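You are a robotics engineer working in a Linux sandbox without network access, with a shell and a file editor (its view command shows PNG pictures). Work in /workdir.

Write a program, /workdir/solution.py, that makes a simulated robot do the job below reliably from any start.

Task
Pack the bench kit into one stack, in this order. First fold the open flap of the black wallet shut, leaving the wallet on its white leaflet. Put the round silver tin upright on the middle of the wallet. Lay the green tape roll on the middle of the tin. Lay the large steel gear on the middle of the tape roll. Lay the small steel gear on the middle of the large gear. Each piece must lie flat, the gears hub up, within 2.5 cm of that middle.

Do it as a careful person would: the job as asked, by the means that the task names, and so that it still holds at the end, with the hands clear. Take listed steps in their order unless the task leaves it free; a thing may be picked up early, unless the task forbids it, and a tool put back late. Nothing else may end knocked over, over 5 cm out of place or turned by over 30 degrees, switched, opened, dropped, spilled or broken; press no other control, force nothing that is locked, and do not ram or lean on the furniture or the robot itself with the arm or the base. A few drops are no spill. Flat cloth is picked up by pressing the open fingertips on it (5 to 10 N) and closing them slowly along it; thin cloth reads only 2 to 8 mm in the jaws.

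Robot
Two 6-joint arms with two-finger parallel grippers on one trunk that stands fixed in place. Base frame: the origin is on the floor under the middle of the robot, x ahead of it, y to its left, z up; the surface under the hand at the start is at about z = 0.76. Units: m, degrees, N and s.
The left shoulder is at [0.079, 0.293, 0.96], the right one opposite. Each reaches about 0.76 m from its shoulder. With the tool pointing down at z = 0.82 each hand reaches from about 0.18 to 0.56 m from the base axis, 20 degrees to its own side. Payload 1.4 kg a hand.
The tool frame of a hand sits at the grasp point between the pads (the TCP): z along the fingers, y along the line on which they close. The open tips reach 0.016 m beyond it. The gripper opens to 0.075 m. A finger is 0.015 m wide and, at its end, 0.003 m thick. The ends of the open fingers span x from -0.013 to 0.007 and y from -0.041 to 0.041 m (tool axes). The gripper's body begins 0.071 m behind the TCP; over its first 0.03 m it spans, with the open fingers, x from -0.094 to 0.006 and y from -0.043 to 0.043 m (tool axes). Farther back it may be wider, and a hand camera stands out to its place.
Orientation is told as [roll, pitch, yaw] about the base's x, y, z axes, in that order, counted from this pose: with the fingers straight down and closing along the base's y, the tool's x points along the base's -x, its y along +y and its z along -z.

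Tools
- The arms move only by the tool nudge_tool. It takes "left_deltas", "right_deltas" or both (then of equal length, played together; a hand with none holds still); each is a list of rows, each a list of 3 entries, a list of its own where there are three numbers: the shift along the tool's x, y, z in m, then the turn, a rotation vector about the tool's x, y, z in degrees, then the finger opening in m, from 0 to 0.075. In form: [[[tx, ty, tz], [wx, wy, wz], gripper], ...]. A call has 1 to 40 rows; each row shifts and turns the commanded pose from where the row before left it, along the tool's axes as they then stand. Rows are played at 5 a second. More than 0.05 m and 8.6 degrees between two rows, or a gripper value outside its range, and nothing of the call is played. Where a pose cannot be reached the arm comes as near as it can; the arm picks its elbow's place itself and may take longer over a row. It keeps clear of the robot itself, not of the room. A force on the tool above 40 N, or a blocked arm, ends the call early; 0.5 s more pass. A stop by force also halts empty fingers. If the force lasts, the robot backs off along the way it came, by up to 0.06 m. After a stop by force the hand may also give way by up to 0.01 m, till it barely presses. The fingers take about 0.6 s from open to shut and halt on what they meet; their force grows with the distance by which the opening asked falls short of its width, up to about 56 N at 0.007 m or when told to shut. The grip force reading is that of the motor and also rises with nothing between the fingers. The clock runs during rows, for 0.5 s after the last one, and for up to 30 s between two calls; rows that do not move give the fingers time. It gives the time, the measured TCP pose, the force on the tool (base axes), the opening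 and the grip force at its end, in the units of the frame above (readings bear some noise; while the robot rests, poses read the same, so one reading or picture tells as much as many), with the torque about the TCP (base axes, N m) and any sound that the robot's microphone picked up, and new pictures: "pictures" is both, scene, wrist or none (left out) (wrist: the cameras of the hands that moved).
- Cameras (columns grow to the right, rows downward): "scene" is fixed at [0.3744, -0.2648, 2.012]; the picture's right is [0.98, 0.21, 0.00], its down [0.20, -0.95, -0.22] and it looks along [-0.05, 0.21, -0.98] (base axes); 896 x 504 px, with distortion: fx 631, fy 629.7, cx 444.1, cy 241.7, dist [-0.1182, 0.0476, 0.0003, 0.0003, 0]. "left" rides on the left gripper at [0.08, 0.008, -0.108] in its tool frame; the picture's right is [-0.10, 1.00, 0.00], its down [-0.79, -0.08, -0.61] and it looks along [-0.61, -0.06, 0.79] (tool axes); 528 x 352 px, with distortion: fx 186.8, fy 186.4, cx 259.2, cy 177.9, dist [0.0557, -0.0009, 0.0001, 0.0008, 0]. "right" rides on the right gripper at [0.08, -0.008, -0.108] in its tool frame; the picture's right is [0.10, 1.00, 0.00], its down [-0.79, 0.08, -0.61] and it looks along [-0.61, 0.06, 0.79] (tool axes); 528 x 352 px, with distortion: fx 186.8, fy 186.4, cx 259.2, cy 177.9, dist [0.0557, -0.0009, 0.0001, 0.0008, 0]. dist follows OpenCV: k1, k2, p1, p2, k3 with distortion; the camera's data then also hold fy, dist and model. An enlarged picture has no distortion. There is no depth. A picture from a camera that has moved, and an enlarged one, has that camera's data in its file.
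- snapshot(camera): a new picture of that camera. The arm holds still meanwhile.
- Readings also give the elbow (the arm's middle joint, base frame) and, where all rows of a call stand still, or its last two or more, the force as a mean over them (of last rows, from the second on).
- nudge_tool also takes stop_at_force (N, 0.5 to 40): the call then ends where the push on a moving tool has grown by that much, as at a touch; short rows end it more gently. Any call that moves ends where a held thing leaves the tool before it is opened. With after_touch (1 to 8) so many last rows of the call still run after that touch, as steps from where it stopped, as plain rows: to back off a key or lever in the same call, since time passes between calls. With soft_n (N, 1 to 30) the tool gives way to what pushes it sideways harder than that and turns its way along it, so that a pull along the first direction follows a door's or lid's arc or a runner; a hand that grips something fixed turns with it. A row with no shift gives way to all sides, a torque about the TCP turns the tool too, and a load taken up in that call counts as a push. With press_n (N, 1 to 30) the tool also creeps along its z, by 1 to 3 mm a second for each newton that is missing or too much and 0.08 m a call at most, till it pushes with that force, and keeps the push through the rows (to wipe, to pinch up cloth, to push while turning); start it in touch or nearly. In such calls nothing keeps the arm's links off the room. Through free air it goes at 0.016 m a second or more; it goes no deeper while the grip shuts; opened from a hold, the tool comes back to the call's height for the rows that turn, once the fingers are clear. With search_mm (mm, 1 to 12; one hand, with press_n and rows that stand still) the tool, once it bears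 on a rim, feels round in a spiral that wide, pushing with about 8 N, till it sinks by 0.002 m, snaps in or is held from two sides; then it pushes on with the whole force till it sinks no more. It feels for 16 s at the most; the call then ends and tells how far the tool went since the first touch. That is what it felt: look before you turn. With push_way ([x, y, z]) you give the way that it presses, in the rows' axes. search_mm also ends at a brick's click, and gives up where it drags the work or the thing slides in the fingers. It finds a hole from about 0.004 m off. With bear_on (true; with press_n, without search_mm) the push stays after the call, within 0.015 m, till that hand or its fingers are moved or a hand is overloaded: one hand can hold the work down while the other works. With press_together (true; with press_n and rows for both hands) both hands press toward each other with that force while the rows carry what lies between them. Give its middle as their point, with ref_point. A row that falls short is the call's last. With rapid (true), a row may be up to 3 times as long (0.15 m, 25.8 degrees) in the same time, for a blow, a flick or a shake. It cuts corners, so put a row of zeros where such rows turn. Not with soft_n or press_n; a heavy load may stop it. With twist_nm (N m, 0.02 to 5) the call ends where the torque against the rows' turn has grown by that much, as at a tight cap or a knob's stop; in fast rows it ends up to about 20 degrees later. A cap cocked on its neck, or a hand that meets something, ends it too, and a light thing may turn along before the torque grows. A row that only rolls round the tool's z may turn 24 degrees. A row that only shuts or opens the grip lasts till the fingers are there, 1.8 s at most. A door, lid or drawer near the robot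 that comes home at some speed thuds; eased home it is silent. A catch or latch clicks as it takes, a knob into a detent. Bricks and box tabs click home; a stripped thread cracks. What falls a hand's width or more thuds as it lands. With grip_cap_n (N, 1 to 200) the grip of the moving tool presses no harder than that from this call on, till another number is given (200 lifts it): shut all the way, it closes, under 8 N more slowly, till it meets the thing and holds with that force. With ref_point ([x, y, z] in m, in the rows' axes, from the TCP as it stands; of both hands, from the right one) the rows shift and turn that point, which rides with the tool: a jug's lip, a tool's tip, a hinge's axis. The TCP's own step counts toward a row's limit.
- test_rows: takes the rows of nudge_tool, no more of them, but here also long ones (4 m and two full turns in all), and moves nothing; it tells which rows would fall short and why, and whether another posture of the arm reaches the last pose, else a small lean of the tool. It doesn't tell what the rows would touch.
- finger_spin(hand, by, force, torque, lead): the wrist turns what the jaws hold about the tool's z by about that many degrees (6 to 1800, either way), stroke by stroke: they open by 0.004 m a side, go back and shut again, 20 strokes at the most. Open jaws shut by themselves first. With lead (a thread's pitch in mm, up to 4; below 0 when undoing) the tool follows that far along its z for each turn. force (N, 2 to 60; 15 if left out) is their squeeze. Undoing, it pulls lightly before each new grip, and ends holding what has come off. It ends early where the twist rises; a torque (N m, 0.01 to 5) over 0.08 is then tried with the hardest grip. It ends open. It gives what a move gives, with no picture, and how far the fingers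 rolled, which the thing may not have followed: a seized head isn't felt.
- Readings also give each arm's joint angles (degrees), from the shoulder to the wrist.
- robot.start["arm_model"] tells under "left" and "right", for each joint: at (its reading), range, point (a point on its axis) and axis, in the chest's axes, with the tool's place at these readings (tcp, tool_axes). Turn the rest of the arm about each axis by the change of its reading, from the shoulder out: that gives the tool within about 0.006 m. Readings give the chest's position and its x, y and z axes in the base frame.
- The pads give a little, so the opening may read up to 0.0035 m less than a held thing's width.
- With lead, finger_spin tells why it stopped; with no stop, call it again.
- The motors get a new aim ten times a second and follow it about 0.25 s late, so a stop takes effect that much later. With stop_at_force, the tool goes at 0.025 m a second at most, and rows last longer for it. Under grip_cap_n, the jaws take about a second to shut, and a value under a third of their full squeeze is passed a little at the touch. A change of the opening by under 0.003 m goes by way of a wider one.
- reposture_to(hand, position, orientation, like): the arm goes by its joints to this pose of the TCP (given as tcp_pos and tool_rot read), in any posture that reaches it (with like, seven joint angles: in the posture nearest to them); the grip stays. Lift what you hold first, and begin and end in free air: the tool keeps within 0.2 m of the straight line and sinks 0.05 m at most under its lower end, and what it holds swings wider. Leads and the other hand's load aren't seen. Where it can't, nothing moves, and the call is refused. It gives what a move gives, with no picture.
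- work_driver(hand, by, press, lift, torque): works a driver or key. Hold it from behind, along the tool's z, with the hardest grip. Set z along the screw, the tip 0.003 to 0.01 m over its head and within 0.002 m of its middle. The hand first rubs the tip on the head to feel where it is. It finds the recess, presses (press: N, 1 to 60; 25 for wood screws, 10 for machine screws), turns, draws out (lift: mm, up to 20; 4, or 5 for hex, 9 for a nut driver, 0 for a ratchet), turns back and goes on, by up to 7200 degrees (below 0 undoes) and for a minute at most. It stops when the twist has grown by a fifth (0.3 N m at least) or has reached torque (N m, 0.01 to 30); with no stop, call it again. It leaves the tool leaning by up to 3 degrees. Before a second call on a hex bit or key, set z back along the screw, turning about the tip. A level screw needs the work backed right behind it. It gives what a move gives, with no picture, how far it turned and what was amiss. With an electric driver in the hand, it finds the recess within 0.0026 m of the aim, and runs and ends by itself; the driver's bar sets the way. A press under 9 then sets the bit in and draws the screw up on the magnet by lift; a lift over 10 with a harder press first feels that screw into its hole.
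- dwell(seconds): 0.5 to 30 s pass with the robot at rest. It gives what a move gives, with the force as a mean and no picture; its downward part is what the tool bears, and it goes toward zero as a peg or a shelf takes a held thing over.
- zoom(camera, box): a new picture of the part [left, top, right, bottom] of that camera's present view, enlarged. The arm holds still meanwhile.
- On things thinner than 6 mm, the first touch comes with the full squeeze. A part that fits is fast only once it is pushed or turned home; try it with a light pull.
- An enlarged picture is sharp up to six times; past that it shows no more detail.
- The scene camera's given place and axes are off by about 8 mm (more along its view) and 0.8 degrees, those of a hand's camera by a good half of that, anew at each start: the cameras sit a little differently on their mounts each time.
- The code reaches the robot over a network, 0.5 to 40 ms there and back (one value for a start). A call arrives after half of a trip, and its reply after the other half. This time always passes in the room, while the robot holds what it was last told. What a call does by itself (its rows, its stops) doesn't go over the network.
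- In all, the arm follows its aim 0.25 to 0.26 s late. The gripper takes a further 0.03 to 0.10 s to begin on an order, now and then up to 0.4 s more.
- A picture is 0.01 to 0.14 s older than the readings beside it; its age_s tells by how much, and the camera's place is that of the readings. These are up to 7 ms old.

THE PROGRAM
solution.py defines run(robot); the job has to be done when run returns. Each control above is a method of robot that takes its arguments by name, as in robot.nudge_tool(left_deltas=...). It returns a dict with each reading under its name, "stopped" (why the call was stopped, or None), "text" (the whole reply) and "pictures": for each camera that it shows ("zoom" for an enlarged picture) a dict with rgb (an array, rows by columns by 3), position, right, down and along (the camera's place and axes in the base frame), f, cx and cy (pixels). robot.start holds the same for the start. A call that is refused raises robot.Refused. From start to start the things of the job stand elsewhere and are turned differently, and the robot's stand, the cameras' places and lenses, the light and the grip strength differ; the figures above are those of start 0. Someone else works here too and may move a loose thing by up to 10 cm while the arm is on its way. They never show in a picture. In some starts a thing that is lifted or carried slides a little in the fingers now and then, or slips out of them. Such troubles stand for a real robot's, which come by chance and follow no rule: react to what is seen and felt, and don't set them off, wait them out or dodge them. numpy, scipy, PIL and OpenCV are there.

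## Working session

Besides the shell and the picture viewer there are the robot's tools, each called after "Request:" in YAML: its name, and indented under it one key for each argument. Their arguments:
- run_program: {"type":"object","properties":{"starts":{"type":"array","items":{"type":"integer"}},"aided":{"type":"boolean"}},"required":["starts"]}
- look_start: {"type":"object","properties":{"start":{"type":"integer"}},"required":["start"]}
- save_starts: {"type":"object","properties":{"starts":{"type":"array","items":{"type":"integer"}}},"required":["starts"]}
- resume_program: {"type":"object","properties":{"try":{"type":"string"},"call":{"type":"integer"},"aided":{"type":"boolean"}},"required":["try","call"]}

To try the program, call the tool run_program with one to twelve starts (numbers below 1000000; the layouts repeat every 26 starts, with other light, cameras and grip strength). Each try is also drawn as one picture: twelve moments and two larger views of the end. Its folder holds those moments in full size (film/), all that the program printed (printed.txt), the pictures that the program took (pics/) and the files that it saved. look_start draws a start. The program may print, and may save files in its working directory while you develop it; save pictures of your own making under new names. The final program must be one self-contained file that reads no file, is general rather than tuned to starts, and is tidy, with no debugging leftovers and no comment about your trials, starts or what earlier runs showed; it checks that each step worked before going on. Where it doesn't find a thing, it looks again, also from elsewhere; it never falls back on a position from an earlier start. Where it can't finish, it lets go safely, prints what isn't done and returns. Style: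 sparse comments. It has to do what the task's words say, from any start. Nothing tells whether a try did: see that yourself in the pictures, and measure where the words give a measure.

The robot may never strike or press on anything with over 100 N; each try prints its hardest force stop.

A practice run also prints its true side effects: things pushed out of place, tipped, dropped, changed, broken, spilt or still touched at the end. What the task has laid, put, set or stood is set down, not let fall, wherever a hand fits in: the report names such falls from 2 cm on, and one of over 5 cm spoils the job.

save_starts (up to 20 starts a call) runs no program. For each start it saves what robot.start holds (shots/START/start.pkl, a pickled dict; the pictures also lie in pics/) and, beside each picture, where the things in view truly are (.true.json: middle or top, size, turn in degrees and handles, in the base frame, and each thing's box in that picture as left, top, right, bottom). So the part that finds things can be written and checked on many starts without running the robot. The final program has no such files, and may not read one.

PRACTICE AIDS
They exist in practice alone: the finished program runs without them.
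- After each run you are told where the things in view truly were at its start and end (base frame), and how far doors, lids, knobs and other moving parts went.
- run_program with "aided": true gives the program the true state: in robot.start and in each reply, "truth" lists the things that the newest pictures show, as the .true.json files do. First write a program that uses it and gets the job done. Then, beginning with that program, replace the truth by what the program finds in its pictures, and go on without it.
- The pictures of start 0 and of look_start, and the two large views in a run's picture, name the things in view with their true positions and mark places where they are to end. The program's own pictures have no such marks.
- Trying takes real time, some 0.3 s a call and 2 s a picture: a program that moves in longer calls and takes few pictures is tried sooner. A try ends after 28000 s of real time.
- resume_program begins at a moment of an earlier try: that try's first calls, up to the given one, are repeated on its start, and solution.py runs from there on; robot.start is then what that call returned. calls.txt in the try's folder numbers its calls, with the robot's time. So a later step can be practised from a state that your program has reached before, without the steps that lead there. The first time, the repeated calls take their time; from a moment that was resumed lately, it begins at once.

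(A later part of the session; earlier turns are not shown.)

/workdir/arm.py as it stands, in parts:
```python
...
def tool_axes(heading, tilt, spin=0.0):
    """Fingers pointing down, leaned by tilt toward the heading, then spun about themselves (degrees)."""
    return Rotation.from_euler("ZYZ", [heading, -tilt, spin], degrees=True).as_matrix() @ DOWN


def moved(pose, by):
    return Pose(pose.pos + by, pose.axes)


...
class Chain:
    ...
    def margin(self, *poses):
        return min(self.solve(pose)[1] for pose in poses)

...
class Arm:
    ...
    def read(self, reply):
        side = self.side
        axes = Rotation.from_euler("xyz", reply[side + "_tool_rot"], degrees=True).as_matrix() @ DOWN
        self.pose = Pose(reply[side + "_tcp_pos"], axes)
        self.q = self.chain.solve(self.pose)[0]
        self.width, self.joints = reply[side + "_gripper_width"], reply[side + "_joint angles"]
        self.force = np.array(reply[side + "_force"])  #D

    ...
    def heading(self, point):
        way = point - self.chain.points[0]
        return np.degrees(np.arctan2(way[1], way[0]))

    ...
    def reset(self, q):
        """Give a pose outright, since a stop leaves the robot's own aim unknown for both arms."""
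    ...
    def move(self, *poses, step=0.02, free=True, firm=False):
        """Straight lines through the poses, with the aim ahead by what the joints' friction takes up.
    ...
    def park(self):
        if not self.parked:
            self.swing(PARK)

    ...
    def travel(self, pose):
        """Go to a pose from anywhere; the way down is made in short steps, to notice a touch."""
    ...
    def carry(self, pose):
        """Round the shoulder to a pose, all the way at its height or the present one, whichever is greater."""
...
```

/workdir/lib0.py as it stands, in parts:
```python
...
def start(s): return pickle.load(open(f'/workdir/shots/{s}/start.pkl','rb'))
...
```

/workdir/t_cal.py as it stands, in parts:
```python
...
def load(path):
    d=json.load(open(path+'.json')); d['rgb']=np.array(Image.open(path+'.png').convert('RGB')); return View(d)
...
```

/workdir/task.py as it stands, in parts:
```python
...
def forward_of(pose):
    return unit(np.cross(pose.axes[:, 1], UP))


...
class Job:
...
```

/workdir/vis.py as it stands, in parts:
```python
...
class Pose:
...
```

Request:
resume_program:
  try: "038_start145"
  call: 133

```text
start 145: the program ran to its end; ended at 223 s after 24 calls; force stops 0; side effects: grease tin/cap is still touched; picture: runs/039_start145/film.png
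truly, at the start (base frame, m): wallet flap middle [0.628, 0.097, 0.791], turned to 150.6 degrees (shut 0.0, open 175.0); grease tin middle [0.48, 0.2, 0.773], turned -90.0 degrees; wallet middle [0.602, -0.004, 0.767], turned 76.0 degrees; insulating tape middle [0.39, -0.2, 0.769], turned -79.0 degrees; grease tin lid middle [0.48, 0.2, 0.784], turned -90.0 degrees; large spur gear middle [0.514, -0.227, 0.768], turned 116.0 degrees; small spur gear middle [0.429, 0.008, 0.768], turned -84.0 degrees; parts leaflet middle [0.587, -0.003, 0.762], its own corners [[0.636, -0.1, 0.76], [0.641, -0.09, 0.76], [0.493, -0.042, 0.764], [0.488, -0.051, 0.76]], 52% lying open; motor lead middle [0.617, 0.256, 0.766]; pinion middle [0.643, 0.221, 0.79], turned to -0.0 degrees (shut 0.0, open 360.0); five-way motor plug middle [0.612, 0.284, 0.764], turned -13.0 degrees; brass-pinion round stepper motor middle [0.642, 0.222, 0.771], turned -146.0 degrees; hollow-ended pulley middle [0.638, 0.299, 0.79], turned to 0.0 degrees (shut 0.0, open 360.0); ferrite-lead round stepper motor middle [0.64, 0.299, 0.77], turned -91.0 degrees; tester power key middle [0.614, -0.2, 0.814], slid to -0.0 (shut 0.0, open 0.002); pinion middle [0.692, 0.209, 0.784], turned to -0.0 degrees (shut 0.0, open 360.0)
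truly, at the end (base frame, m): wallet flap middle [0.604, -0.011, 0.776], turned to -0.0 degrees (shut 0.0, open 175.0); grease tin middle [0.58, -0.008, 0.869], turned -109.0 degrees; wallet middle [0.604, -0.011, 0.767], turned 75.0 degrees; insulating tape middle [0.39, -0.2, 0.769], turned -79.0 degrees; grease tin lid middle [0.579, -0.007, 0.88], turned -109.0 degrees; large spur gear middle [0.514, -0.227, 0.768], turned 116.0 degrees; small spur gear middle [0.429, 0.008, 0.768], turned -84.0 degrees; parts leaflet middle [0.591, -0.004, 0.764], its own corners [[0.636, -0.098, 0.76], [0.641, -0.088, 0.76], [0.497, -0.042, 0.767], [0.491, -0.04, 0.76]], 44% lying open; tester power key middle [0.614, -0.2, 0.814], slid to -0.0 (shut 0.0, open 0.002); end-stop lever middle [0.689, 0.141, 0.777], turned to -0.0 degrees (shut 0.0, open 8.0); tester speed dial middle [0.645, -0.21, 0.821], turned to 0.0 degrees (shut 0.0, open 120.0); thin guide rod middle [0.747, 0.089, 0.764], turned -91.0 degrees; thin guide rod middle [0.756, 0.085, 0.764], turned -91.0 degrees; end-stop block middle [0.704, 0.154, 0.773], turned -90.0 degrees; tester run key middle [0.614, -0.231, 0.814], slid to -0.0 (shut 0.0, open 0.002); thick guide rod middle [0.727, 0.14, 0.765], turned -91.0 degrees
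truly, parts that move: wallet flap turns from 0 (shut) to 175 (open) degrees: 150.6 at the start, -0 to 151 on the way, -0 at the end; pinion turns from 0 (shut) to 360 (open) degrees: -0 at the start, -0 to -0 on the way, -0 at the end; hollow-ended pulley turns from 0 (shut) to 360 (open) degrees: 0 at the start, 0 to 0 on the way, 0 at the end; tester power key slides from 0 (shut) to 2 (open) mm: -0 at the start, -0 to -0 on the way, -0 at the end; pinion turns from 0 (shut) to 360 (open) degrees: -0 at the start, -0 to -0 on the way, -0 at the end; tester speed dial turns from 0 (shut) to 120 (open) degrees: 0 at the start, 0 to 0 on the way, 0 at the end; tester run key slides from 0 (shut) to 2 (open) mm: -0 at the start, -0 to -0 on the way, -0 at the end; pinion turns from 0 (shut) to 360 (open) degrees: -0 at the start, -0 to -0 on the way, -0 at the end
219.3 [0.5864, -0.0045, 0.8712] [30.0, 52.2, 0.0, 61.7, 23.2, 90.0, 0.1]
['stopped', 'text', 'taken', 'pictures'] ['position', 'right', 'down', 'along', 'f', 'cx', 'cy', 'fy', 'dist', 'model', 'age_s', 'rgb'] taken
None None [0.476  0.0694 0.8944] 0.094 None
['stopped', 'text', '5.10 times; it has an f, cx and cy of its own', 'pictures'] ['position', 'right', 'down', 'along', 'f', 'cx', 'cy', 'age_s', 'rgb'] 5.10 times; it has an f, cx and cy of its own
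None None [0.4759 0.0697 0.8961] 0.108 None
None None [0.4755 0.0699 0.8978] 0.112 None
None None [0.476  0.0698 0.8985] 0.115 None
None None [0.4763 0.0694 0.8985] 0.119 None
None None [0.4763 0.0693 0.8983] 0.113 None
None None [0.476  0.0697 0.8968] 0.116 None
None None [0.475  0.0703 0.8939] 0.12 None
None None [0.4739 0.0709 0.8923] 0.124 None
None None [0.4726 0.0717 0.8918] 0.094 None
None None [0.472  0.0718 0.892 ] 0.098 None
None None [0.4722 0.0717 0.8924] 0.101 None
None None [0.4728 0.0714 0.8928] 0.095 None
None None [0.4729 0.0714 0.8929] 0.122 None
None None [0.4729 0.0714 0.8929] 0.126 None
None None [0.4728 0.0715 0.8927] 0.096 None
None None [0.4727 0.0715 0.8926] 0.1 None
None None [0.4726 0.0716 0.8926] 0.098 None
None None [0.4742 0.0707 0.8949] 0.096 None
None None [0.4742 0.0707 0.8949] 0.114 None
None None [0.4742 0.0707 0.8949] 0.123 None
None None [0.4742 0.0707 0.8949] 0.121 None
None None [0.4742 0.0707 0.8949] 0.096 None
None None [0.4743 0.0707 0.8949] 0.104 None
```

```bash
cd /workdir && cat > t_ring.py <<'EOF'
import re,glob,sys,numpy as np
for d in sorted(sum([glob.glob(f'runs/{r}') for r in sys.argv[1:]],[])):
    rows=[]
    try: L=open(d+'/log.txt').read().splitlines()
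    except: continue
    for l in L:
        m=re.match(r'\s+(move|nudge) \[(.*?)\] \[(.*?)\] (c?) lag \[(.*?)\] lead \[(.*?)\] room (-?\d+)',l)
        if m and not m[4]:
            e=np.array(m[2].split(),float); lag=np.array(m[5].split(),float); lead=np.array(m[6].split(),float)
            rows.append([m[1]=='move',np.linalg.norm(e),abs(lag[2]),float(m[7])])
    r=np.array(rows)
    out=[]
    for lo,hi in ((-5,20),(20,40),(40,200)):
        s=r[(r[:,3]>=lo)&(r[:,3]<hi)]
        out.append('room %d..: n %3d err med %4.1f p90 %4.1f max %4.1f |'%(lo,len(s),*np.percentile(s[:,1],[50,90,100])) if len(s) else '')
    print(d[5:],*out)
EOF
python3 t_ring.py '038*' '036*'
```

```text
036_start107 room -5..: n  19 err med  2.8 p90  3.8 max  5.6 | room 20..: n  26 err med  3.0 p90  5.1 max  9.5 | room 40..: n  34 err med  2.1 p90  9.3 max 11.8 |
036_start108 room -5..: n   4 err med  2.2 p90  7.2 max  9.1 | room 20..: n  34 err med  2.7 p90  4.5 max  6.9 | room 40..: n  54 err med  2.3 p90  5.1 max 10.0 |
036_start110 room -5..: n   9 err med  1.3 p90  2.6 max  3.4 | room 20..: n  32 err med  1.8 p90  3.0 max  3.3 | room 40..: n  42 err med  2.4 p90  4.7 max  6.8 |
036_start112 room -5..: n   9 err med  1.6 p90  2.1 max  2.4 | room 20..: n  22 err med  1.5 p90  4.0 max  8.0 | room 40..: n  79 err med  1.4 p90  4.1 max  7.8 |
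036_start114 room -5..: n  48 err med  4.7 p90 14.1 max 20.6 | room 20..: n  28 err med  2.2 p90  9.4 max 16.7 | room 40..: n  25 err med  2.1 p90  3.3 max  8.9 |
036_start122 room -5..: n  25 err med  2.4 p90  5.7 max 10.6 | room 20..: n  44 err med  1.8 p90  6.7 max 12.7 | room 40..: n  42 err med  1.6 p90  3.3 max 15.4 |
036_start124 room -5..: n  13 err med  2.0 p90  6.5 max  8.1 | room 20..: n  38 err med  2.3 p90  9.8 max 12.0 | room 40..: n  48 err med  2.0 p90  5.0 max  9.9 |
036_start127 room -5..: n  14 err med  2.5 p90  7.7 max  8.6 | room 20..: n  34 err med  2.5 p90  7.2 max 12.4 | room 40..: n  42 err med  2.2 p90  4.7 max  7.0 |
036_start128 room -5..: n  16 err med  3.1 p90  4.3 max  4.7 | room 20..: n  23 err med  3.6 p90  7.5 max 10.4 | room 40..: n  37 err med  1.6 p90  6.7 max 12.3 |
036_start129 room -5..: n  16 err med  3.1 p90  5.5 max  7.5 | room 20..: n  36 err med  3.3 p90  7.7 max 11.7 | room 40..: n  32 err med  2.2 p90  7.0 max 11.0 |
038_start142 room -5..: n   9 err med  1.8 p90  3.7 max  3.9 | room 20..: n  16 err med  2.4 p90  6.7 max  8.2 | room 40..: n  52 err med  1.7 p90  6.1 max  9.6 |
038_start143 room -5..: n  21 err med  2.1 p90  6.1 max  8.8 | room 20..: n  16 err med  3.4 p90  8.6 max 16.1 | room 40..: n  58 err med  1.6 p90  6.8 max 13.6 |
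038_start144 room -5..: n  38 err med  2.3 p90  3.7 max  6.3 | room 20..: n  39 err med  1.9 p90  5.2 max  8.1 | room 40..: n  61 err med  2.3 p90  4.2 max  8.7 |
038_start145 room -5..: n  39 err med  7.3 p90 20.4 max 32.4 | room 20..: n  40 err med  2.7 p90  8.2 max 18.8 | room 40..: n  56 err med  2.0 p90  8.7 max 23.3 |
038_start146 room -5..: n  22 err med  2.5 p90  4.0 max  6.1 | room 20..: n  29 err med  4.0 p90  9.5 max 10.9 | room 40..: n  53 err med  1.8 p90  3.4 max  7.1 |
038_start147 room -5..: n  32 err med  2.9 p90  4.7 max 13.0 | room 20..: n  40 err med  3.3 p90  6.6 max  9.8 | room 40..: n  47 err med  2.2 p90  5.0 max 12.1 |
038_start148 room -5..: n  23 err med  3.1 p90  7.7 max 27.6 | room 20..: n  33 err med  2.5 p90  6.3 max  9.9 | room 40..: n  33 err med  1.6 p90  6.8 max 12.2 |
038_start149 room -5..: n  11 err med  2.6 p90  6.0 max  7.4 | room 20..: n  33 err med  3.2 p90  9.4 max 13.4 | room 40..: n  55 err med  1.5 p90  3.3 max  7.9 |
038_start150 room -5..: n  10 err med  3.9 p90  6.8 max  9.2 | room 20..: n  30 err med  3.0 p90  8.8 max 15.0 | room 40..: n  59 err med  2.0 p90  4.5 max 11.2 |
038_start151 room -5..: n   4 err med  2.2 p90  3.8 max  4.0 | room 20..: n  35 err med  2.5 p90  6.3 max  9.1 | room 40..: n  45 err med  1.9 p90  4.6 max 11.2 |
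038_start152 room -5..: n   9 err med  1.9 p90  3.6 max  4.5 | room 20..: n  16 err med  1.9 p90  2.9 max  5.5 | room 40..: n  54 err med  1.8 p90  7.0 max  8.7 |
038_start153 room -5..: n  12 err med  2.2 p90  4.5 max  7.6 | room 20..: n  41 err med  2.0 p90  6.6 max  9.7 | room 40..: n  51 err med  1.4 p90  5.1 max 14.4 |
```

```bash
cd /workdir && cat dev_solution.py && cat > solution.py <<'EOF'
import sys, io, contextlib
sys.path.insert(0, '/workdir')
from task import *
def run(robot):
    job = Job(robot)
    out = open('log.txt', 'w')
    with contextlib.redirect_stdout(io.StringIO()):
        job.eyes.park()
        arm = job.arms[0]
        spot = np.array([0.60, -0.012, 0.87])
        axes = tool_axes(arm.heading(spot), 42)
        low = Pose(spot, axes); high = moved(low, 0.05 * UP - 0.022 * forward_of(low))
        arm.travel(high)
        for name, step in (("0.02", 0.02), ("0.01", 0.01), ("0.005", 0.005)):
            for rep in range(2):
                for goal in (low, high):
                    arm.move(goal, step=step)
                    zs = [arm.pose.pos - goal.pos]
                    for _ in range(5):
                        arm.read(robot.dwell(seconds=0.5)); zs.append(arm.pose.pos - goal.pos)
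                    print(name, "low " if goal is low else "high", "room %.0f" % arm.chain.margin(goal), "z", np.round(np.array(zs)[:, 2] * 1e3, 1), "x", np.round(np.array(zs)[:, 0] * 1e3, 1), file=out, flush=True)
EOF
```

```text
import sys; sys.path.insert(0,'/workdir')
import task, traceback
def run(robot):
    sys.stdout=open('log.txt','w')
    try: task.run(robot)
    except Exception: print(traceback.format_exc())
    sys.stdout.close(); sys.stdout=sys.__stdout__
```

Request:
run_program:
  starts: [145,114]

```text
start 145: the program ran to its end; ended at 108 s after 79 calls; force stops 0; side effects: none; picture: runs/040_start145/film.png
truly, at the start (base frame, m): wallet flap middle [0.628, 0.097, 0.791], turned to 150.6 degrees (shut 0.0, open 175.0); grease tin middle [0.48, 0.2, 0.773], turned -90.0 degrees; wallet middle [0.602, -0.004, 0.767], turned 76.0 degrees; insulating tape middle [0.39, -0.2, 0.769], turned -79.0 degrees; grease tin lid middle [0.48, 0.2, 0.784], turned -90.0 degrees; large spur gear middle [0.514, -0.227, 0.768], turned 116.0 degrees; small spur gear middle [0.429, 0.008, 0.768], turned -84.0 degrees; parts leaflet middle [0.587, -0.003, 0.762], its own corners [[0.636, -0.1, 0.76], [0.641, -0.09, 0.76], [0.493, -0.042, 0.764], [0.488, -0.051, 0.76]], 52% lying open; motor lead middle [0.617, 0.256, 0.766]; pinion middle [0.643, 0.221, 0.79], turned to -0.0 degrees (shut 0.0, open 360.0); five-way motor plug middle [0.612, 0.284, 0.764], turned -13.0 degrees; brass-pinion round stepper motor middle [0.642, 0.222, 0.771], turned -146.0 degrees; hollow-ended pulley middle [0.638, 0.299, 0.79], turned to 0.0 degrees (shut 0.0, open 360.0); ferrite-lead round stepper motor middle [0.64, 0.299, 0.77], turned -91.0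 degrees; tester power key middle [0.614, -0.2, 0.814], slid to -0.0 (shut 0.0, open 0.002); pinion middle [0.692, 0.209, 0.784], turned to -0.0 degrees (shut 0.0, open 360.0)
truly, at the end (base frame, m): wallet flap middle [0.628, 0.097, 0.791], turned to 150.6 degrees (shut 0.0, open 175.0); grease tin middle [0.48, 0.2, 0.773], turned -90.0 degrees; wallet middle [0.602, -0.004, 0.767], turned 76.0 degrees; insulating tape middle [0.39, -0.2, 0.769], turned -79.0 degrees; grease tin lid middle [0.48, 0.2, 0.784], turned -90.0 degrees; large spur gear middle [0.514, -0.227, 0.768], turned 116.0 degrees; small spur gear middle [0.429, 0.008, 0.768], turned -84.0 degrees; parts leaflet middle [0.587, -0.003, 0.762], its own corners [[0.636, -0.1, 0.76], [0.641, -0.09, 0.76], [0.493, -0.042, 0.764], [0.488, -0.051, 0.76]], 52% lying open; tester power key middle [0.614, -0.2, 0.814], slid to -0.0 (shut 0.0, open 0.002); tester speed dial middle [0.645, -0.21, 0.821], turned to 0.0 degrees (shut 0.0, open 120.0); thin guide rod middle [0.747, 0.089, 0.764], turned -91.0 degrees; end-stop block middle [0.704, 0.154, 0.773], turned -90.0 degrees; tester run key middle [0.614, -0.231, 0.814], slid to -0.0 (shut 0.0, open 0.002); thin guide rod middle [0.756, 0.085, 0.764], turned -91.0 degrees; thick guide rod middle [0.727, 0.14, 0.765], turned -91.0 degrees; stepper tester middle [0.65, -0.18, 0.786], turned -90.0 degrees
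truly, parts that move: wallet flap turns from 0 (shut) to 175 (open) degrees: 150.6 at the start, 150.6 to 150.6 on the way, 150.6 at the end; pinion turns from 0 (shut) to 360 (open) degrees: -0 at the start, -0 to -0 on the way, -0 at the end; hollow-ended pulley turns from 0 (shut) to 360 (open) degrees: 0 at the start, 0 to 0 on the way, 0 at the end; tester power key slides from 0 (shut) to 2 (open) mm: -0 at the start, -0 to -0 on the way, -0 at the end; pinion turns from 0 (shut) to 360 (open) degrees: -0 at the start, -0 to -0 on the way, -0 at the end; tester speed dial turns from 0 (shut) to 120 (open) degrees: 0 at the start, 0 to 0 on the way, 0 at the end; tester run key slides from 0 (shut) to 2 (open) mm: -0 at the start, -0 to -0 on the way, -0 at the end; pinion turns from 0 (shut) to 360 (open) degrees: -0 at the start, -0 to -0 on the way, -0 at the end

start 114: the program ran to its end; ended at 107 s after 79 calls; force stops 0; side effects: none; picture: runs/040_start114/film.png
truly, at the start (base frame, m): wallet flap middle [0.442, -0.062, 0.791], turned to 150.0 degrees (shut 0.0, open 175.0); grease tin middle [0.43, 0.15, 0.773], turned -90.0 degrees; wallet middle [0.543, -0.04, 0.767], turned -168.0 degrees; insulating tape middle [0.306, -0.289, 0.769], turned -149.0 degrees; grease tin lid middle [0.43, 0.15, 0.784], turned -90.0 degrees; large spur gear middle [0.445, -0.148, 0.768], turned 169.0 degrees; small spur gear middle [0.399, 0.063, 0.768], turned 25.0 degrees; motor lead middle [0.567, 0.206, 0.766]; pinion middle [0.593, 0.171, 0.79], turned to -0.0 degrees (shut 0.0, open 360.0); five-way motor plug middle [0.562, 0.234, 0.764], turned -13.0 degrees; brass-pinion round stepper motor middle [0.592, 0.173, 0.771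], turned -146.0 degrees; hollow-ended pulley middle [0.588, 0.249, 0.79], turned to 0.0 degrees (shut 0.0, open 360.0); parts leaflet middle [0.549, -0.054, 0.762], its own corners [[0.615, 0.033, 0.76], [0.603, 0.033, 0.761], [0.626, -0.12, 0.765], [0.636, -0.122, 0.76]], 52% lying open; ferrite-lead round stepper motor middle [0.59, 0.249, 0.77], turned -91.0 degrees; tester power key middle [0.564, -0.25, 0.814], slid to -0.0 (shut 0.0, open 0.002); end-stop lead middle [0.647, 0.163, 0.782]
truly, at the end (base frame, m): wallet flap middle [0.442, -0.062, 0.791], turned to 150.0 degrees (shut 0.0, open 175.0); grease tin middle [0.43, 0.15, 0.773], turned -90.0 degrees; wallet middle [0.543, -0.04, 0.767], turned -168.0 degrees; insulating tape middle [0.306, -0.289, 0.769], turned -149.0 degrees; grease tin lid middle [0.43, 0.15, 0.784], turned -90.0 degrees; large spur gear middle [0.445, -0.148, 0.768], turned 169.0 degrees; small spur gear middle [0.399, 0.063, 0.768], turned 25.0 degrees; parts leaflet middle [0.549, -0.054, 0.762], its own corners [[0.615, 0.033, 0.76], [0.603, 0.033, 0.761], [0.626, -0.12, 0.765], [0.636, -0.122, 0.76]], 52% lying open; end-stop block middle [0.654, 0.104, 0.773], turned -90.0 degrees; thin guide rod middle [0.697, 0.039, 0.764], turned -91.0 degrees; thin guide rod middle [0.706, 0.035, 0.764], turned -91.0 degrees; thick guide rod middle [0.677, 0.09, 0.765], turned -91.0 degrees; thick guide rod middle [0.688, 0.083, 0.765], turned -91.0 degrees; pinion middle [0.593, 0.171, 0.79], turned to -0.0 degrees (shut 0.0, open 360.0); limit switch middle [0.72, 0.068, 0.763], turned -96.0 degrees; end-stop lead middle [0.647, 0.163, 0.782]
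truly, parts that move: wallet flap turns from 0 (shut) to 175 (open) degrees: 150 at the start, 150 to 150 on the way, 150 at the end; pinion turns from 0 (shut) to 360 (open) degrees: -0 at the start, -0 to -0 on the way, -0 at the end; hollow-ended pulley turns from 0 (shut) to 360 (open) degrees: 0 at the start, 0 to 0 on the way, 0 at the end; tester power key slides from 0 (shut) to 2 (open) mm: -0 at the start, -0 to -0 on the way, -0 at the end
```

```bash
cd /workdir && for d in runs/040_*; do echo $d; cat $d/log.txt; done
```

```text
runs/040_start114
0.02 low  room 18 z [-4.5 -4.4 -4.4 -4.4 -4.3 -4.3] x [-2.8 -2.9 -2.8 -2.8 -2.8 -2.7]
0.02 high room 23 z [5.3 5.1 5.1 5.1 5.1 5.1] x [3.2 3.3 3.3 3.3 3.3 3.2]
0.02 low  room 18 z [-3.7 -3.9 -3.9 -3.9 -3.9 -3.9] x [-2.6 -2.6 -2.6 -2.6 -2.6 -2.6]
0.02 high room 23 z [4.9 4.3 4.3 4.4 4.4 4.4] x [4.2 3.4 3.3 3.3 3.3 3.2]
0.01 low  room 18 z [-3.2 -2.4 -2.4 -2.4 -2.4 -2.4] x [-2.5 -2.1 -2.1 -2.1 -2.1 -2.1]
0.01 high room 23 z [2.6 2.5 2.5 2.6 2.6 2.6] x [1.8 1.8 1.8 1.7 1.7 1.7]
0.01 low  room 18 z [-3.4 -3.3 -3.2 -3.2 -3.2 -3.2] x [-2.8 -2.8 -2.7 -2.7 -2.7 -2.7]
0.01 high room 23 z [2.8 1.9 1.9 1.9 1.9 2. ] x [0.8 0.2 0.2 0.2 0.2 0.2]
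0.005 low  room 18 z [-2.3 -2.4 -2.4 -2.4 -2.4 -2.4] x [-1.  -1.  -1.  -1.  -0.9 -0.9]
0.005 high room 23 z [1.4 1.2 1.2 1.2 1.3 1.3] x [0.2 0.2 0.2 0.2 0.2 0.2]
0.005 low  room 18 z [-3.2 -3.  -2.9 -2.9 -2.9 -2.9] x [-1.6 -1.5 -1.4 -1.4 -1.4 -1.3]
0.005 high room 23 z [2.2 1.8 1.9 1.9 1.9 2. ] x [2.5 2.8 2.8 2.8 2.8 2.8]
runs/040_start145
0.02 low  room 18 z [-3.6 -3.4 -3.4 -3.4 -3.4 -3.4] x [-2.1 -2.2 -2.1 -2.1 -2.1 -2. ]
0.02 high room 23 z [3.9 3.7 3.7 3.7 3.8 3.8] x [2.1 2.2 2.2 2.2 2.2 2.2]
0.02 low  room 18 z [-5.5 -5.2 -5.1 -5.1 -5.1 -5.1] x [-1.7 -1.4 -1.4 -1.4 -1.3 -1.3]
0.02 high room 23 z [4.  3.9 3.9 3.9 3.9 3.9] x [4.2 4.2 4.2 4.1 4.1 4.1]
0.01 low  room 18 z [-3.9 -3.8 -3.8 -3.8 -4.2 -4.2] x [-2.2 -2.2 -2.1 -2.1 -2.  -2. ]
0.01 high room 23 z [0.7 0.6 0.6 0.7 0.8 0.9] x [1. 1. 1. 1. 1. 1.]
0.01 low  room 18 z [-6.2 -6.1 -6.  -5.5 -5.5 -5.5] x [-2.9 -2.9 -2.8 -2.1 -2.1 -2.1]
0.01 high room 23 z [1.3 1.2 1.3 1.4 1.4 1.5] x [1.6 1.6 1.6 1.6 1.6 1.6]
0.005 low  room 18 z [-2.  -1.9 -1.9 -1.9 -1.8 -1.8] x [-1.5 -1.5 -1.5 -1.4 -1.4 -1.4]
0.005 high room 23 z [3.1 3.3 3.4 3.4 3.5 3.5] x [3. 3. 3. 3. 3. 3.]
0.005 low  room 18 z [-2.8 -2.3 -2.3 -2.3 -2.3 -2.3] x [-1.8 -1.3 -1.2 -1.2 -1.2 -1.2]
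0.005 high room 23 z [1.4 1.6 1.7 1.7 1.8 1.9] x [1.7 1.7 1.7 1.7 1.7 1.7]
```

```bash
cd /workdir && grep -E "PLAN|move|nudge" runs/036_start114/log.txt | awk '/PLAN/{print} /move|nudge/{s=$0; gsub(/[\[\]]/," ",s); split(s,a," "); e=sqrt(a[2]^2+a[3]^2+a[4]^2); if(e>10) print}' | cut -c1-150; sed -n '124,134p' runs/038_start145/calls.txt
```

```text
         move [ 0.7  0.7 15.2] [-0.2 -0.2 -2.1]  lag [-0.2   0.43  1.27 -0.25] lead [-0.2  -0.9   0.34 -0.2 ] room 6
PLAN silver tin right 0.0 33 33
         move [ 9.8  6.  14. ] [3.1 2.6 6.9] c lag [ 0.25  0.24 -1.08  2.67] lead [ 0.2  -0.99  0.34 -0.2 ] room 36
PLAN green tape roll right -45.0 30 30
         move [ 5.5  2.1 14.9] [-1.4 -1.  -1. ]  lag [ 0.3  -0.59  2.19 -0.86] lead [ 0.2  -1.05  0.34 -0.2 ] room 7
         move [ -8.4  -5.1 -11.4] [1.9 1.5 4.3]  lag [-0.12  0.39 -0.9  -0.74] lead [-0.2   1.    0.34 -0.2 ] room 27
         move [ 6.9  3.6 13.1] [-1.  -0.6  1.8]  lag [ 0.21  0.36 -0.81  2.03] lead [ 0.2  -1.01  0.34 -0.2 ] room 14
PLAN large gear right 0.0 33 33
         move [-3.7 -2.2 -9.5] [5.1 1.6 6.4]  lag [ 0.16  0.45 -1.11 -0.4 ] lead [ 0.2   1.03  0.34 -0.2 ] room 15
         move [ 2.3  0.9 16.5] [4.7 2.2 5.9]  lag [-0.24  1.09 -1.66  0.44] lead [-0.2  -0.97  0.34 -0.2 ] room 30
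         move [ 4.8  2.2 12.5] [5.  2.1 5.1]  lag [-0.26  0.53 -1.57  0.55] lead [-0.2  -1.02  0.34 -0.2 ] room 14
         move [ 5.3  0.8 18.4] [3.3 1.7 2.3]  lag [-0.09  0.66 -0.14 -0.32] lead [-0.2  -1.04  0.34 -0.2 ] room 9
         move [ 0.6  1.  10.2] [ 2.1  0.4 -4. ]  lag [ 0.14 -0.03  0.97 -1.47] lead [ 0.2  -1.06  0.34 -0.2 ] room 6
         move [ -3.6  -2.7 -20.1] [ 3.4  1.4 -1.9]  lag [-0.21 -0.16 -0.82 -0.61] lead [-0.2   1.04 -0.34  0.2 ] room 8
         nudge [  2.    0.5 -11.9] [3.7 1.2 1.6]  lag [ 0.17 -1.85  3.23 -3.72] lead [ 0.2   1.05 -0.34 -1.35] room 8
PLAN small gear right 0.0 33 33
         move [-1.3  2.  11.2] [3.  1.5 1.5]  lag [ 0.04  0.73 -1.29 -0.13] lead [ 0.2  -1.02  0.34 -0.2 ] room 14
124 206.0 s nudge_tool
125 207.1 s nudge_tool
126 208.4 s nudge_tool
127 212.8 s nudge_tool
128 212.8 s zoom
129 215.7 s nudge_tool
130 215.7 s zoom
131 217.4 s nudge_tool
132 217.5 s zoom
133 219.3 s nudge_tool
134 219.4 s zoom
```

Request:
save_starts:
  starts: [145]

```text
shots/145: start.pkl, pics/000_scene.true.json, pics/000_right.true.json, pics/000_left.true.json
```

```bash
cd /workdir && cat > solution.py <<'EOF'
import sys, io, contextlib, pickle
sys.path.insert(0, '/workdir')
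from task import *
def run(robot):
    now = robot.start
    first = pickle.load(open('/workdir/shots/145/start.pkl', 'rb'))
    robot.start = {**first, **{k: v for k, v in now.items() if k not in ("arm_model", "chest position", "chest axes")}}
    job = Job(robot)
    out = open('log.txt', 'w')
    with contextlib.redirect_stdout(io.StringIO()):
        arm = job.arms[0]
        arm.opening = 0
        arm.reset(arm.q)
        spot = np.array([0.60, -0.012, 0.87])
        axes = tool_axes(arm.heading(spot), 42)
        low = Pose(spot, axes); high = moved(low, 0.05 * UP - 0.022 * forward_of(low))
        arm.move(high)
        for name, step in (("0.02", 0.02), ("0.01", 0.01), ("0.005", 0.005)):
            for rep in range(3):
                for goal in (low, high):
                    arm.move(goal, step=step)
                    zs = [arm.pose.pos - goal.pos]
                    for _ in range(5):
                        arm.read(robot.dwell(seconds=0.5)); zs.append(arm.pose.pos - goal.pos)
                    print(name, "low " if goal is low else "high", "room %.0f" % arm.chain.margin(goal), "z", np.round(np.array(zs)[:, 2] * 1e3, 1), "x", np.round(np.array(zs)[:, 0] * 1e3, 1), arm.width, file=out, flush=True)
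EOF
```

```text
(no output)
```

Request:
resume_program:
  try: "038_start145"
  call: 133

```text
start 145: the program ran to its end; ended at 351 s after 110 calls; force stops 0; side effects: grease tin/cap is still touched; picture: runs/042_start145/film.png
truly, at the start (base frame, m): wallet flap middle [0.628, 0.097, 0.791], turned to 150.6 degrees (shut 0.0, open 175.0); grease tin middle [0.48, 0.2, 0.773], turned -90.0 degrees; wallet middle [0.602, -0.004, 0.767], turned 76.0 degrees; insulating tape middle [0.39, -0.2, 0.769], turned -79.0 degrees; grease tin lid middle [0.48, 0.2, 0.784], turned -90.0 degrees; large spur gear middle [0.514, -0.227, 0.768], turned 116.0 degrees; small spur gear middle [0.429, 0.008, 0.768], turned -84.0 degrees; parts leaflet middle [0.587, -0.003, 0.762], its own corners [[0.636, -0.1, 0.76], [0.641, -0.09, 0.76], [0.493, -0.042, 0.764], [0.488, -0.051, 0.76]], 52% lying open; motor lead middle [0.617, 0.256, 0.766]; pinion middle [0.643, 0.221, 0.79], turned to -0.0 degrees (shut 0.0, open 360.0); five-way motor plug middle [0.612, 0.284, 0.764], turned -13.0 degrees; brass-pinion round stepper motor middle [0.642, 0.222, 0.771], turned -146.0 degrees; hollow-ended pulley middle [0.638, 0.299, 0.79], turned to 0.0 degrees (shut 0.0, open 360.0); ferrite-lead round stepper motor middle [0.64, 0.299, 0.77], turned -91.0 degrees; tester power key middle [0.614, -0.2, 0.814], slid to -0.0 (shut 0.0, open 0.002); pinion middle [0.692, 0.209, 0.784], turned to -0.0 degrees (shut 0.0, open 360.0)
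truly, at the end (base frame, m): wallet flap middle [0.604, -0.011, 0.776], turned to -0.0 degrees (shut 0.0, open 175.0); grease tin middle [0.578, -0.006, 0.916], turned -109.0 degrees; wallet middle [0.604, -0.011, 0.767], turned 75.0 degrees; insulating tape middle [0.39, -0.2, 0.769], turned -79.0 degrees; grease tin lid middle [0.578, -0.005, 0.927], turned -109.0 degrees; large spur gear middle [0.514, -0.227, 0.768], turned 116.0 degrees; small spur gear middle [0.429, 0.008, 0.768], turned -84.0 degrees; parts leaflet middle [0.591, -0.004, 0.764], its own corners [[0.636, -0.098, 0.76], [0.641, -0.088, 0.76], [0.497, -0.042, 0.767], [0.491, -0.04, 0.76]], 44% lying open; tester power key middle [0.614, -0.2, 0.814], slid to -0.0 (shut 0.0, open 0.002); end-stop lever middle [0.689, 0.141, 0.777], turned to -0.0 degrees (shut 0.0, open 8.0); tester speed dial middle [0.645, -0.21, 0.821], turned to 0.0 degrees (shut 0.0, open 120.0); thin guide rod middle [0.747, 0.089, 0.764], turned -91.0 degrees; end-stop block middle [0.704, 0.154, 0.773], turned -90.0 degrees; tester run key middle [0.614, -0.231, 0.814], slid to -0.0 (shut 0.0, open 0.002); thin guide rod middle [0.756, 0.085, 0.764], turned -91.0 degrees; thick guide rod middle [0.727, 0.14, 0.765], turned -91.0 degrees
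truly, parts that move: wallet flap turns from 0 (shut) to 175 (open) degrees: 150.6 at the start, -0 to 150.6 on the way, -0 at the end; pinion turns from 0 (shut) to 360 (open) degrees: -0 at the start, -0 to -0 on the way, -0 at the end; hollow-ended pulley turns from 0 (shut) to 360 (open) degrees: 0 at the start, 0 to 0 on the way, 0 at the end; tester power key slides from 0 (shut) to 2 (open) mm: -0 at the start, -0 to -0 on the way, -0 at the end; pinion turns from 0 (shut) to 360 (open) degrees: -0 at the start, -0 to -0 on the way, -0 at the end; end-stop lever turns from 0 (shut) to 8 (open) degrees: -0 at the start, -0 to -0 on the way, -0 at the end; tester speed dial turns from 0 (shut) to 120 (open) degrees: 0 at the start, 0 to 0 on the way, 0 at the end; tester run key slides from 0 (shut) to 2 (open) mm: -0 at the start, -0 to -0 on the way, -0 at the end
```

```bash
cd /workdir && for d in runs/041_*; do echo $d; cat $d/log.txt; done
```

```text
runs/041_*cat: 'runs/041_*/log.txt': No such file or directory
```

```bash
cd /workdir && cat runs/042_start145/log.txt
```

```text
0.02 low  room 18 z [-15.1 -14.9 -14.9 -15.  -15.  -15. ] x [-5.5 -5.5 -5.5 -5.5 -5.5 -5.5] 0.0704
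0.02 high room 23 z [-6.4 -6.5 -6.4 -6.3 -6.3 -6.2] x [-0.2 -0.2 -0.1 -0.1 -0.1 -0.1] 0.0704
0.02 low  room 18 z [-6.4 -6.2 -6.2 -6.2 -6.2 -6.2] x [-5.6 -5.6 -5.5 -5.5 -5.5 -5.4] 0.0704
0.02 high room 23 z [7.2 6.9 6.9 6.9 6.8 6.8] x [2.  2.  2.  2.  2.  1.9] 0.0704
0.02 low  room 18 z [-7.2 -6.9 -6.9 -6.9 -6.9 -6.9] x [-2.3 -2.3 -2.3 -2.2 -2.2 -2.2] 0.0704
0.02 high room 23 z [-0.6 -0.8 -0.8 -0.8 -0.8 -0.7] x [4.9 4.8 4.8 4.8 4.8 4.7] 0.0704
0.01 low  room 18 z [-5.2 -5.3 -5.5 -5.6 -5.7 -5.8] x [-2.9 -2.6 -2.6 -2.7 -2.7 -2.8] 0.0704
0.01 high room 23 z [-3.5 -4.  -3.9 -3.8 -3.7 -3.6] x [-1.  -1.1 -1.1 -1.1 -1.1 -1. ] 0.0704
0.01 low  room 18 z [-5.9 -5.8 -5.8 -5.8 -5.8 -5.8] x [0.1 0.1 0.1 0.1 0.1 0.2] 0.0704
0.01 high room 23 z [-0.6 -0.7 -0.7 -0.7 -0.6 -0.6] x [3.3 3.3 3.3 3.2 3.2 3.2] 0.0704
0.01 low  room 18 z [-3.3 -3.1 -3.1 -3.2 -3.2 -3.3] x [-2.5 -2.4 -2.4 -2.4 -2.4 -2.4] 0.0704
0.01 high room 23 z [-1.1 -1.3 -1.3 -1.3 -1.2 -1.2] x [1.6 1.6 1.5 1.5 1.5 1.5] 0.0704
0.005 low  room 18 z [-2.4 -2.4 -2.5 -2.6 -2.7 -2.7] x [0.2 0.2 0.2 0.1 0.1 0.1] 0.0704
0.005 high room 23 z [-1.6 -1.5 -1.5 -1.4 -1.4 -1.3] x [1.9 1.7 1.7 1.7 1.7 1.7] 0.0704
0.005 low  room 18 z [-3.8 -3.7 -3.7 -3.5 -3.5 -3.5] x [-3.1 -3.1 -3.  -2.6 -2.6 -2.6] 0.0704
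0.005 high room 23 z [-1.1 -1.4 -1.4 -1.4 -1.3 -1.3] x [1.2 1.1 1.1 1.  1.  1. ] 0.0704
0.005 low  room 18 z [-2.8 -2.6 -2.6 -2.7 -2.7 -2.7] x [-2.4 -2.4 -2.4 -2.5 -2.5 -2.5] 0.0704
0.005 high room 23 z [-1.1 -1.2 -1.2 -1.1 -1.1 -1. ] x [2. 2. 2. 2. 2. 2.] 0.0704
```

```bash
cd /workdir && cat > solution.py <<'EOF'
import sys, io, contextlib, pickle
sys.path.insert(0, '/workdir')
from task import *
def run(robot):
    now = robot.start
    first = pickle.load(open('/workdir/shots/145/start.pkl', 'rb'))
    robot.start = {**first, **{k: v for k, v in now.items() if k not in ("arm_model", "chest position", "chest axes")}}
    job = Job(robot)
    out = open('log.txt', 'w')
    with contextlib.redirect_stdout(io.StringIO()):
        arm = job.arms[0]
        arm.opening = 0
        arm.reset(arm.q)
        arm.bias = np.array([4.4, -2.5, 5.9]) / 1000
        spot = np.array([0.60, -0.012, 0.86])
        axes = tool_axes(arm.heading(spot), 42)
        low = Pose(spot, axes); f = forward_of(low)
        while arm.chain.margin(low) > 7: low = moved(low, 0.001 * f)
        high = moved(low, 0.04 * UP - 0.04 * f)
        arm.move(high)
        plain = arm.between
        def limited(most):
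            def between(goals, step=0.04):
                path, q = [], arm.aim
                for g in plain(goals, step):
                    n = max(1, int(np.ceil(np.abs(g - q).max() / most)))
                    path += [q + (g - q) * (i + 1) / n for i in range(n)]
                    q = g
                return path
            return between
        for most in (1, 0.06, 0.03):
            arm.between = limited(most)
            for rep in range(3):
                for goal in (low, high):
                    q0 = arm.aim.copy()
                    if goal is high: arm.carry(goal)
                    else: arm.move(moved(goal, 0.02 * UP), goal, step=0.01)
                    zs = [arm.pose.pos - goal.pos]
                    for _ in range(5):
                        arm.read(robot.dwell(seconds=0.5)); zs.append(arm.pose.pos - goal.pos)
                    print(most, "low " if goal is low else "high", "room %.0f" % arm.chain.margin(goal), "z", np.round(np.array(zs)[:, 2] * 1e3, 1), "x", np.round(np.array(zs)[:, 0] * 1e3, 1), np.degrees(arm.aim - q0).round()[:4], file=out, flush=True)
EOF
```

```text
(no output)
```

Request:
resume_program:
  try: "038_start145"
  call: 133

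```text
start 145: the program ran to its end; ended at 388 s after 110 calls; force stops 0; side effects: grease tin/cap is still touched; picture: runs/043_start145/film.png
truly, at the start (base frame, m): wallet flap middle [0.628, 0.097, 0.791], turned to 150.6 degrees (shut 0.0, open 175.0); grease tin middle [0.48, 0.2, 0.773], turned -90.0 degrees; wallet middle [0.602, -0.004, 0.767], turned 76.0 degrees; insulating tape middle [0.39, -0.2, 0.769], turned -79.0 degrees; grease tin lid middle [0.48, 0.2, 0.784], turned -90.0 degrees; large spur gear middle [0.514, -0.227, 0.768], turned 116.0 degrees; small spur gear middle [0.429, 0.008, 0.768], turned -84.0 degrees; parts leaflet middle [0.587, -0.003, 0.762], its own corners [[0.636, -0.1, 0.76], [0.641, -0.09, 0.76], [0.493, -0.042, 0.764], [0.488, -0.051, 0.76]], 52% lying open; motor lead middle [0.617, 0.256, 0.766]; pinion middle [0.643, 0.221, 0.79], turned to -0.0 degrees (shut 0.0, open 360.0); five-way motor plug middle [0.612, 0.284, 0.764], turned -13.0 degrees; brass-pinion round stepper motor middle [0.642, 0.222, 0.771], turned -146.0 degrees; hollow-ended pulley middle [0.638, 0.299, 0.79], turned to 0.0 degrees (shut 0.0, open 360.0); ferrite-lead round stepper motor middle [0.64, 0.299, 0.77], turned -91.0 degrees; tester power key middle [0.614, -0.2, 0.814], slid to -0.0 (shut 0.0, open 0.002); pinion middle [0.692, 0.209, 0.784], turned to -0.0 degrees (shut 0.0, open 360.0)
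truly, at the end (base frame, m): wallet flap middle [0.604, -0.011, 0.776], turned to -0.0 degrees (shut 0.0, open 175.0); grease tin middle [0.579, -0.004, 0.893], turned -109.0 degrees; wallet middle [0.604, -0.011, 0.767], turned 75.0 degrees; insulating tape middle [0.39, -0.2, 0.769], turned -79.0 degrees; grease tin lid middle [0.579, -0.004, 0.904], turned -109.0 degrees; large spur gear middle [0.514, -0.227, 0.768], turned 116.0 degrees; small spur gear middle [0.429, 0.008, 0.768], turned -84.0 degrees; parts leaflet middle [0.591, -0.004, 0.764], its own corners [[0.636, -0.098, 0.76], [0.641, -0.088, 0.76], [0.497, -0.042, 0.767], [0.491, -0.04, 0.76]], 44% lying open; tester power key middle [0.614, -0.2, 0.814], slid to -0.0 (shut 0.0, open 0.002); end-stop lever middle [0.689, 0.141, 0.777], turned to -0.0 degrees (shut 0.0, open 8.0); tester speed dial middle [0.645, -0.21, 0.821], turned to 0.0 degrees (shut 0.0, open 120.0); thin guide rod middle [0.747, 0.089, 0.764], turned -91.0 degrees; end-stop block middle [0.704, 0.154, 0.773], turned -90.0 degrees; thin guide rod middle [0.756, 0.085, 0.764], turned -91.0 degrees; tester run key middle [0.614, -0.231, 0.814], slid to -0.0 (shut 0.0, open 0.002); thick guide rod middle [0.727, 0.14, 0.765], turned -91.0 degrees
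truly, parts that move: wallet flap turns from 0 (shut) to 175 (open) degrees: 150.6 at the start, -0 to 150.6 on the way, -0 at the end; pinion turns from 0 (shut) to 360 (open) degrees: -0 at the start, -0 to -0 on the way, -0 at the end; hollow-ended pulley turns from 0 (shut) to 360 (open) degrees: 0 at the start, 0 to 0 on the way, 0 at the end; tester power key slides from 0 (shut) to 2 (open) mm: -0 at the start, -0 to -0 on the way, -0 at the end; pinion turns from 0 (shut) to 360 (open) degrees: -0 at the start, -0 to -0 on the way, -0 at the end; end-stop lever turns from 0 (shut) to 8 (open) degrees: -0 at the start, -0 to -0 on the way, -0 at the end; tester speed dial turns from 0 (shut) to 120 (open) degrees: 0 at the start, 0 to 0 on the way, 0 at the end; tester run key slides from 0 (shut) to 2 (open) mm: -0 at the start, -0 to -0 on the way, -0 at the end
```

```bash
cd /workdir && d=$(ls -d runs/* | tail -1); echo $d; cat $d/log.txt
```

```text
runs/043_start145
1 low  room 6 z [7.4 7.1 7.1 7.1 7.1 7. ] x [-1.6 -1.6 -1.6 -1.6 -1.6 -1.6] [  0.  19. -26.   7.]
1 high room 26 z [-7.2 -4.7 -4.6 -4.4 -4.3 -4.2] x [-1.6 -0.4 -0.4 -0.3 -0.2 -0.1] [ -1. -19.  27.  -9.]
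1 low  room 6 z [15.3 15.8 15.7 15.6 15.5 15.5] x [5.  4.1 4.1 4.  4.  4. ] [  0.  19. -29.   9.]
1 high room 26 z [-9.7 -6.5 -6.3 -6.2 -6.  -5.6] x [-5.6 -3.9 -3.8 -3.7 -3.6 -3.6] [ -0. -20.  30. -10.]
1 low  room 6 z [18.5 21.5 21.3 21.1 20.8 20.6] x [4.8 5.5 5.4 5.3 5.2 5.1] [  0.  20. -30.  10.]
1 high room 26 z [-3.9 -1.5  0.8  0.9  1.   1. ] x [-0.7  0.1  1.   1.1  1.1  1.2] [ -0. -20.  30. -10.]
0.06 low  room 6 z [-9.  -9.  -8.9 -8.8 -8.8 -8.7] x [-3.2 -3.2 -3.2 -3.2 -3.2 -3.2] [  0.  18. -26.   8.]
0.06 high room 26 z [-5.1 -5.5 -5.4 -5.4 -5.3 -5.3] x [-0.7 -0.5 -0.5 -0.5 -0.5 -0.5] [ -0. -18.  25.  -7.]
0.06 low  room 6 z [ 9.3 13.9 13.9 13.9 13.9 13.9] x [-1.2  0.6  0.6  0.6  0.6  0.6] [  0.  20. -29.  10.]
0.06 high room 26 z [-16.6 -11.7 -11.5 -11.2 -10.9 -10.7] x [-6.2 -3.4 -3.3 -3.2 -3.2 -3.1] [ -0. -20.  29. -10.]
0.06 low  room 6 z [17.9 17.9 17.9 17.9 17.9 17.9] x [4.8 3.7 3.8 3.8 3.8 3.8] [  0.  23. -36.  13.]
0.06 high room 26 z [-9.2 -9.  -8.9 -8.7 -8.8 -8.6] x [-2.  -1.9 -1.8 -1.7 -1.8 -1.7] [ -0. -23.  36. -13.]
0.03 low  room 6 z [-4.9 -5.3 -5.2 -5.1 -5.  -4.9] x [-0.5 -0.5 -0.5 -0.4 -0.4 -0.4] [  0.  21. -33.  11.]
0.03 high room 26 z [-2.1 -2.1 -2.  -2.  -2.  -1.9] x [0.2 0.2 0.2 0.1 0.1 0.1] [  0. -21.  32. -11.]
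0.03 low  room 6 z [2.9 1.9 2.  2.1 2.2 2.3] x [2.1 1.7 1.7 1.8 1.8 1.8] [ -0.  21. -32.  11.]
0.03 high room 26 z [-4.3 -4.5 -4.4 -4.4 -4.4 -4.3] x [-0.2 -0.2 -0.2 -0.3 -0.3 -0.3] [  0. -21.  33. -11.]
0.03 low  room 6 z [12.2 10.2 10.3 10.3 10.4 10.5] x [1.3 0.5 0.5 0.6 0.7 0.7] [  0.  21. -32.  11.]
0.03 high room 26 z [-3.8 -3.8 -3.8 -3.7 -3.7 -3.6] x [0.9 0.8 0.8 0.8 0.8 0.8] [ -0. -21.  32. -11.]
```

```bash
cd /workdir && cat > solution.py <<'EOF'
import sys, io, contextlib, pickle
sys.path.insert(0, '/workdir')
from task import *
def run(robot):
    now = robot.start
    first = pickle.load(open('/workdir/shots/145/start.pkl', 'rb'))
    robot.start = {**first, **{k: v for k, v in now.items() if k not in ("arm_model", "chest position", "chest axes")}}
    job = Job(robot)
    out = open('log.txt', 'w')
    with contextlib.redirect_stdout(io.StringIO()):
        arm = job.arms[0]
        arm.opening = 0
        arm.reset(arm.q)
        spot = np.array([0.60, -0.012, 0.84])
        axes = tool_axes(arm.heading(spot), 42)
        low = Pose(spot, axes); f = forward_of(low)
        while arm.chain.margin(low) > 8: low = moved(low, 0.001 * f)
        high = moved(low, 0.055 * UP - 0.045 * f)
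        arm.bias = np.array([4.4, -2.5, 5.9]) / 1000
        arm.move(high)
        plain = arm.between
        def limited(most, width):
            def between(goals, step=0.04):
                path, q = [], arm.aim
                for g in plain(goals, step):
                    n = max(1, int(np.ceil(np.abs(g - q)[1:4].max() / most)))
                    path += [q + (g - q) * (i + 1) / n for i in range(n)]
                    q = g
                p = np.array([arm.aim] * (width - 1) + path + [path[-1]] * (width - 1))
                return [p[i:i + width].mean(0) for i in range(len(p) - width + 1)]
            return between
        for most, width in ((1, 1), (1, 3), (1, 4), (0.04, 3), (0.02, 3)):
            arm.between = limited(most, width)
            for rep in range(4):
                for goal in (low, high):
                    arm.bias = np.array([4.4, -2.5, 5.9]) / 1000
                    if goal is high: arm.carry(goal)
                    else: arm.move(moved(goal, 0.02 * UP), goal, step=0.01)
                    zs = [arm.pose.pos - goal.pos]
                    for _ in range(2):
                        arm.read(robot.dwell(seconds=0.5)); zs.append(arm.pose.pos - goal.pos)
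                    print("low " if goal is low else "high", np.round(np.array(zs)[:, 2] * 1e3, 1), "x %.1f" % (zs[-1][0] * 1e3), end=" | ", file=out)
                print(most, width, file=out, flush=True)
EOF
```

```text
(no output)
```

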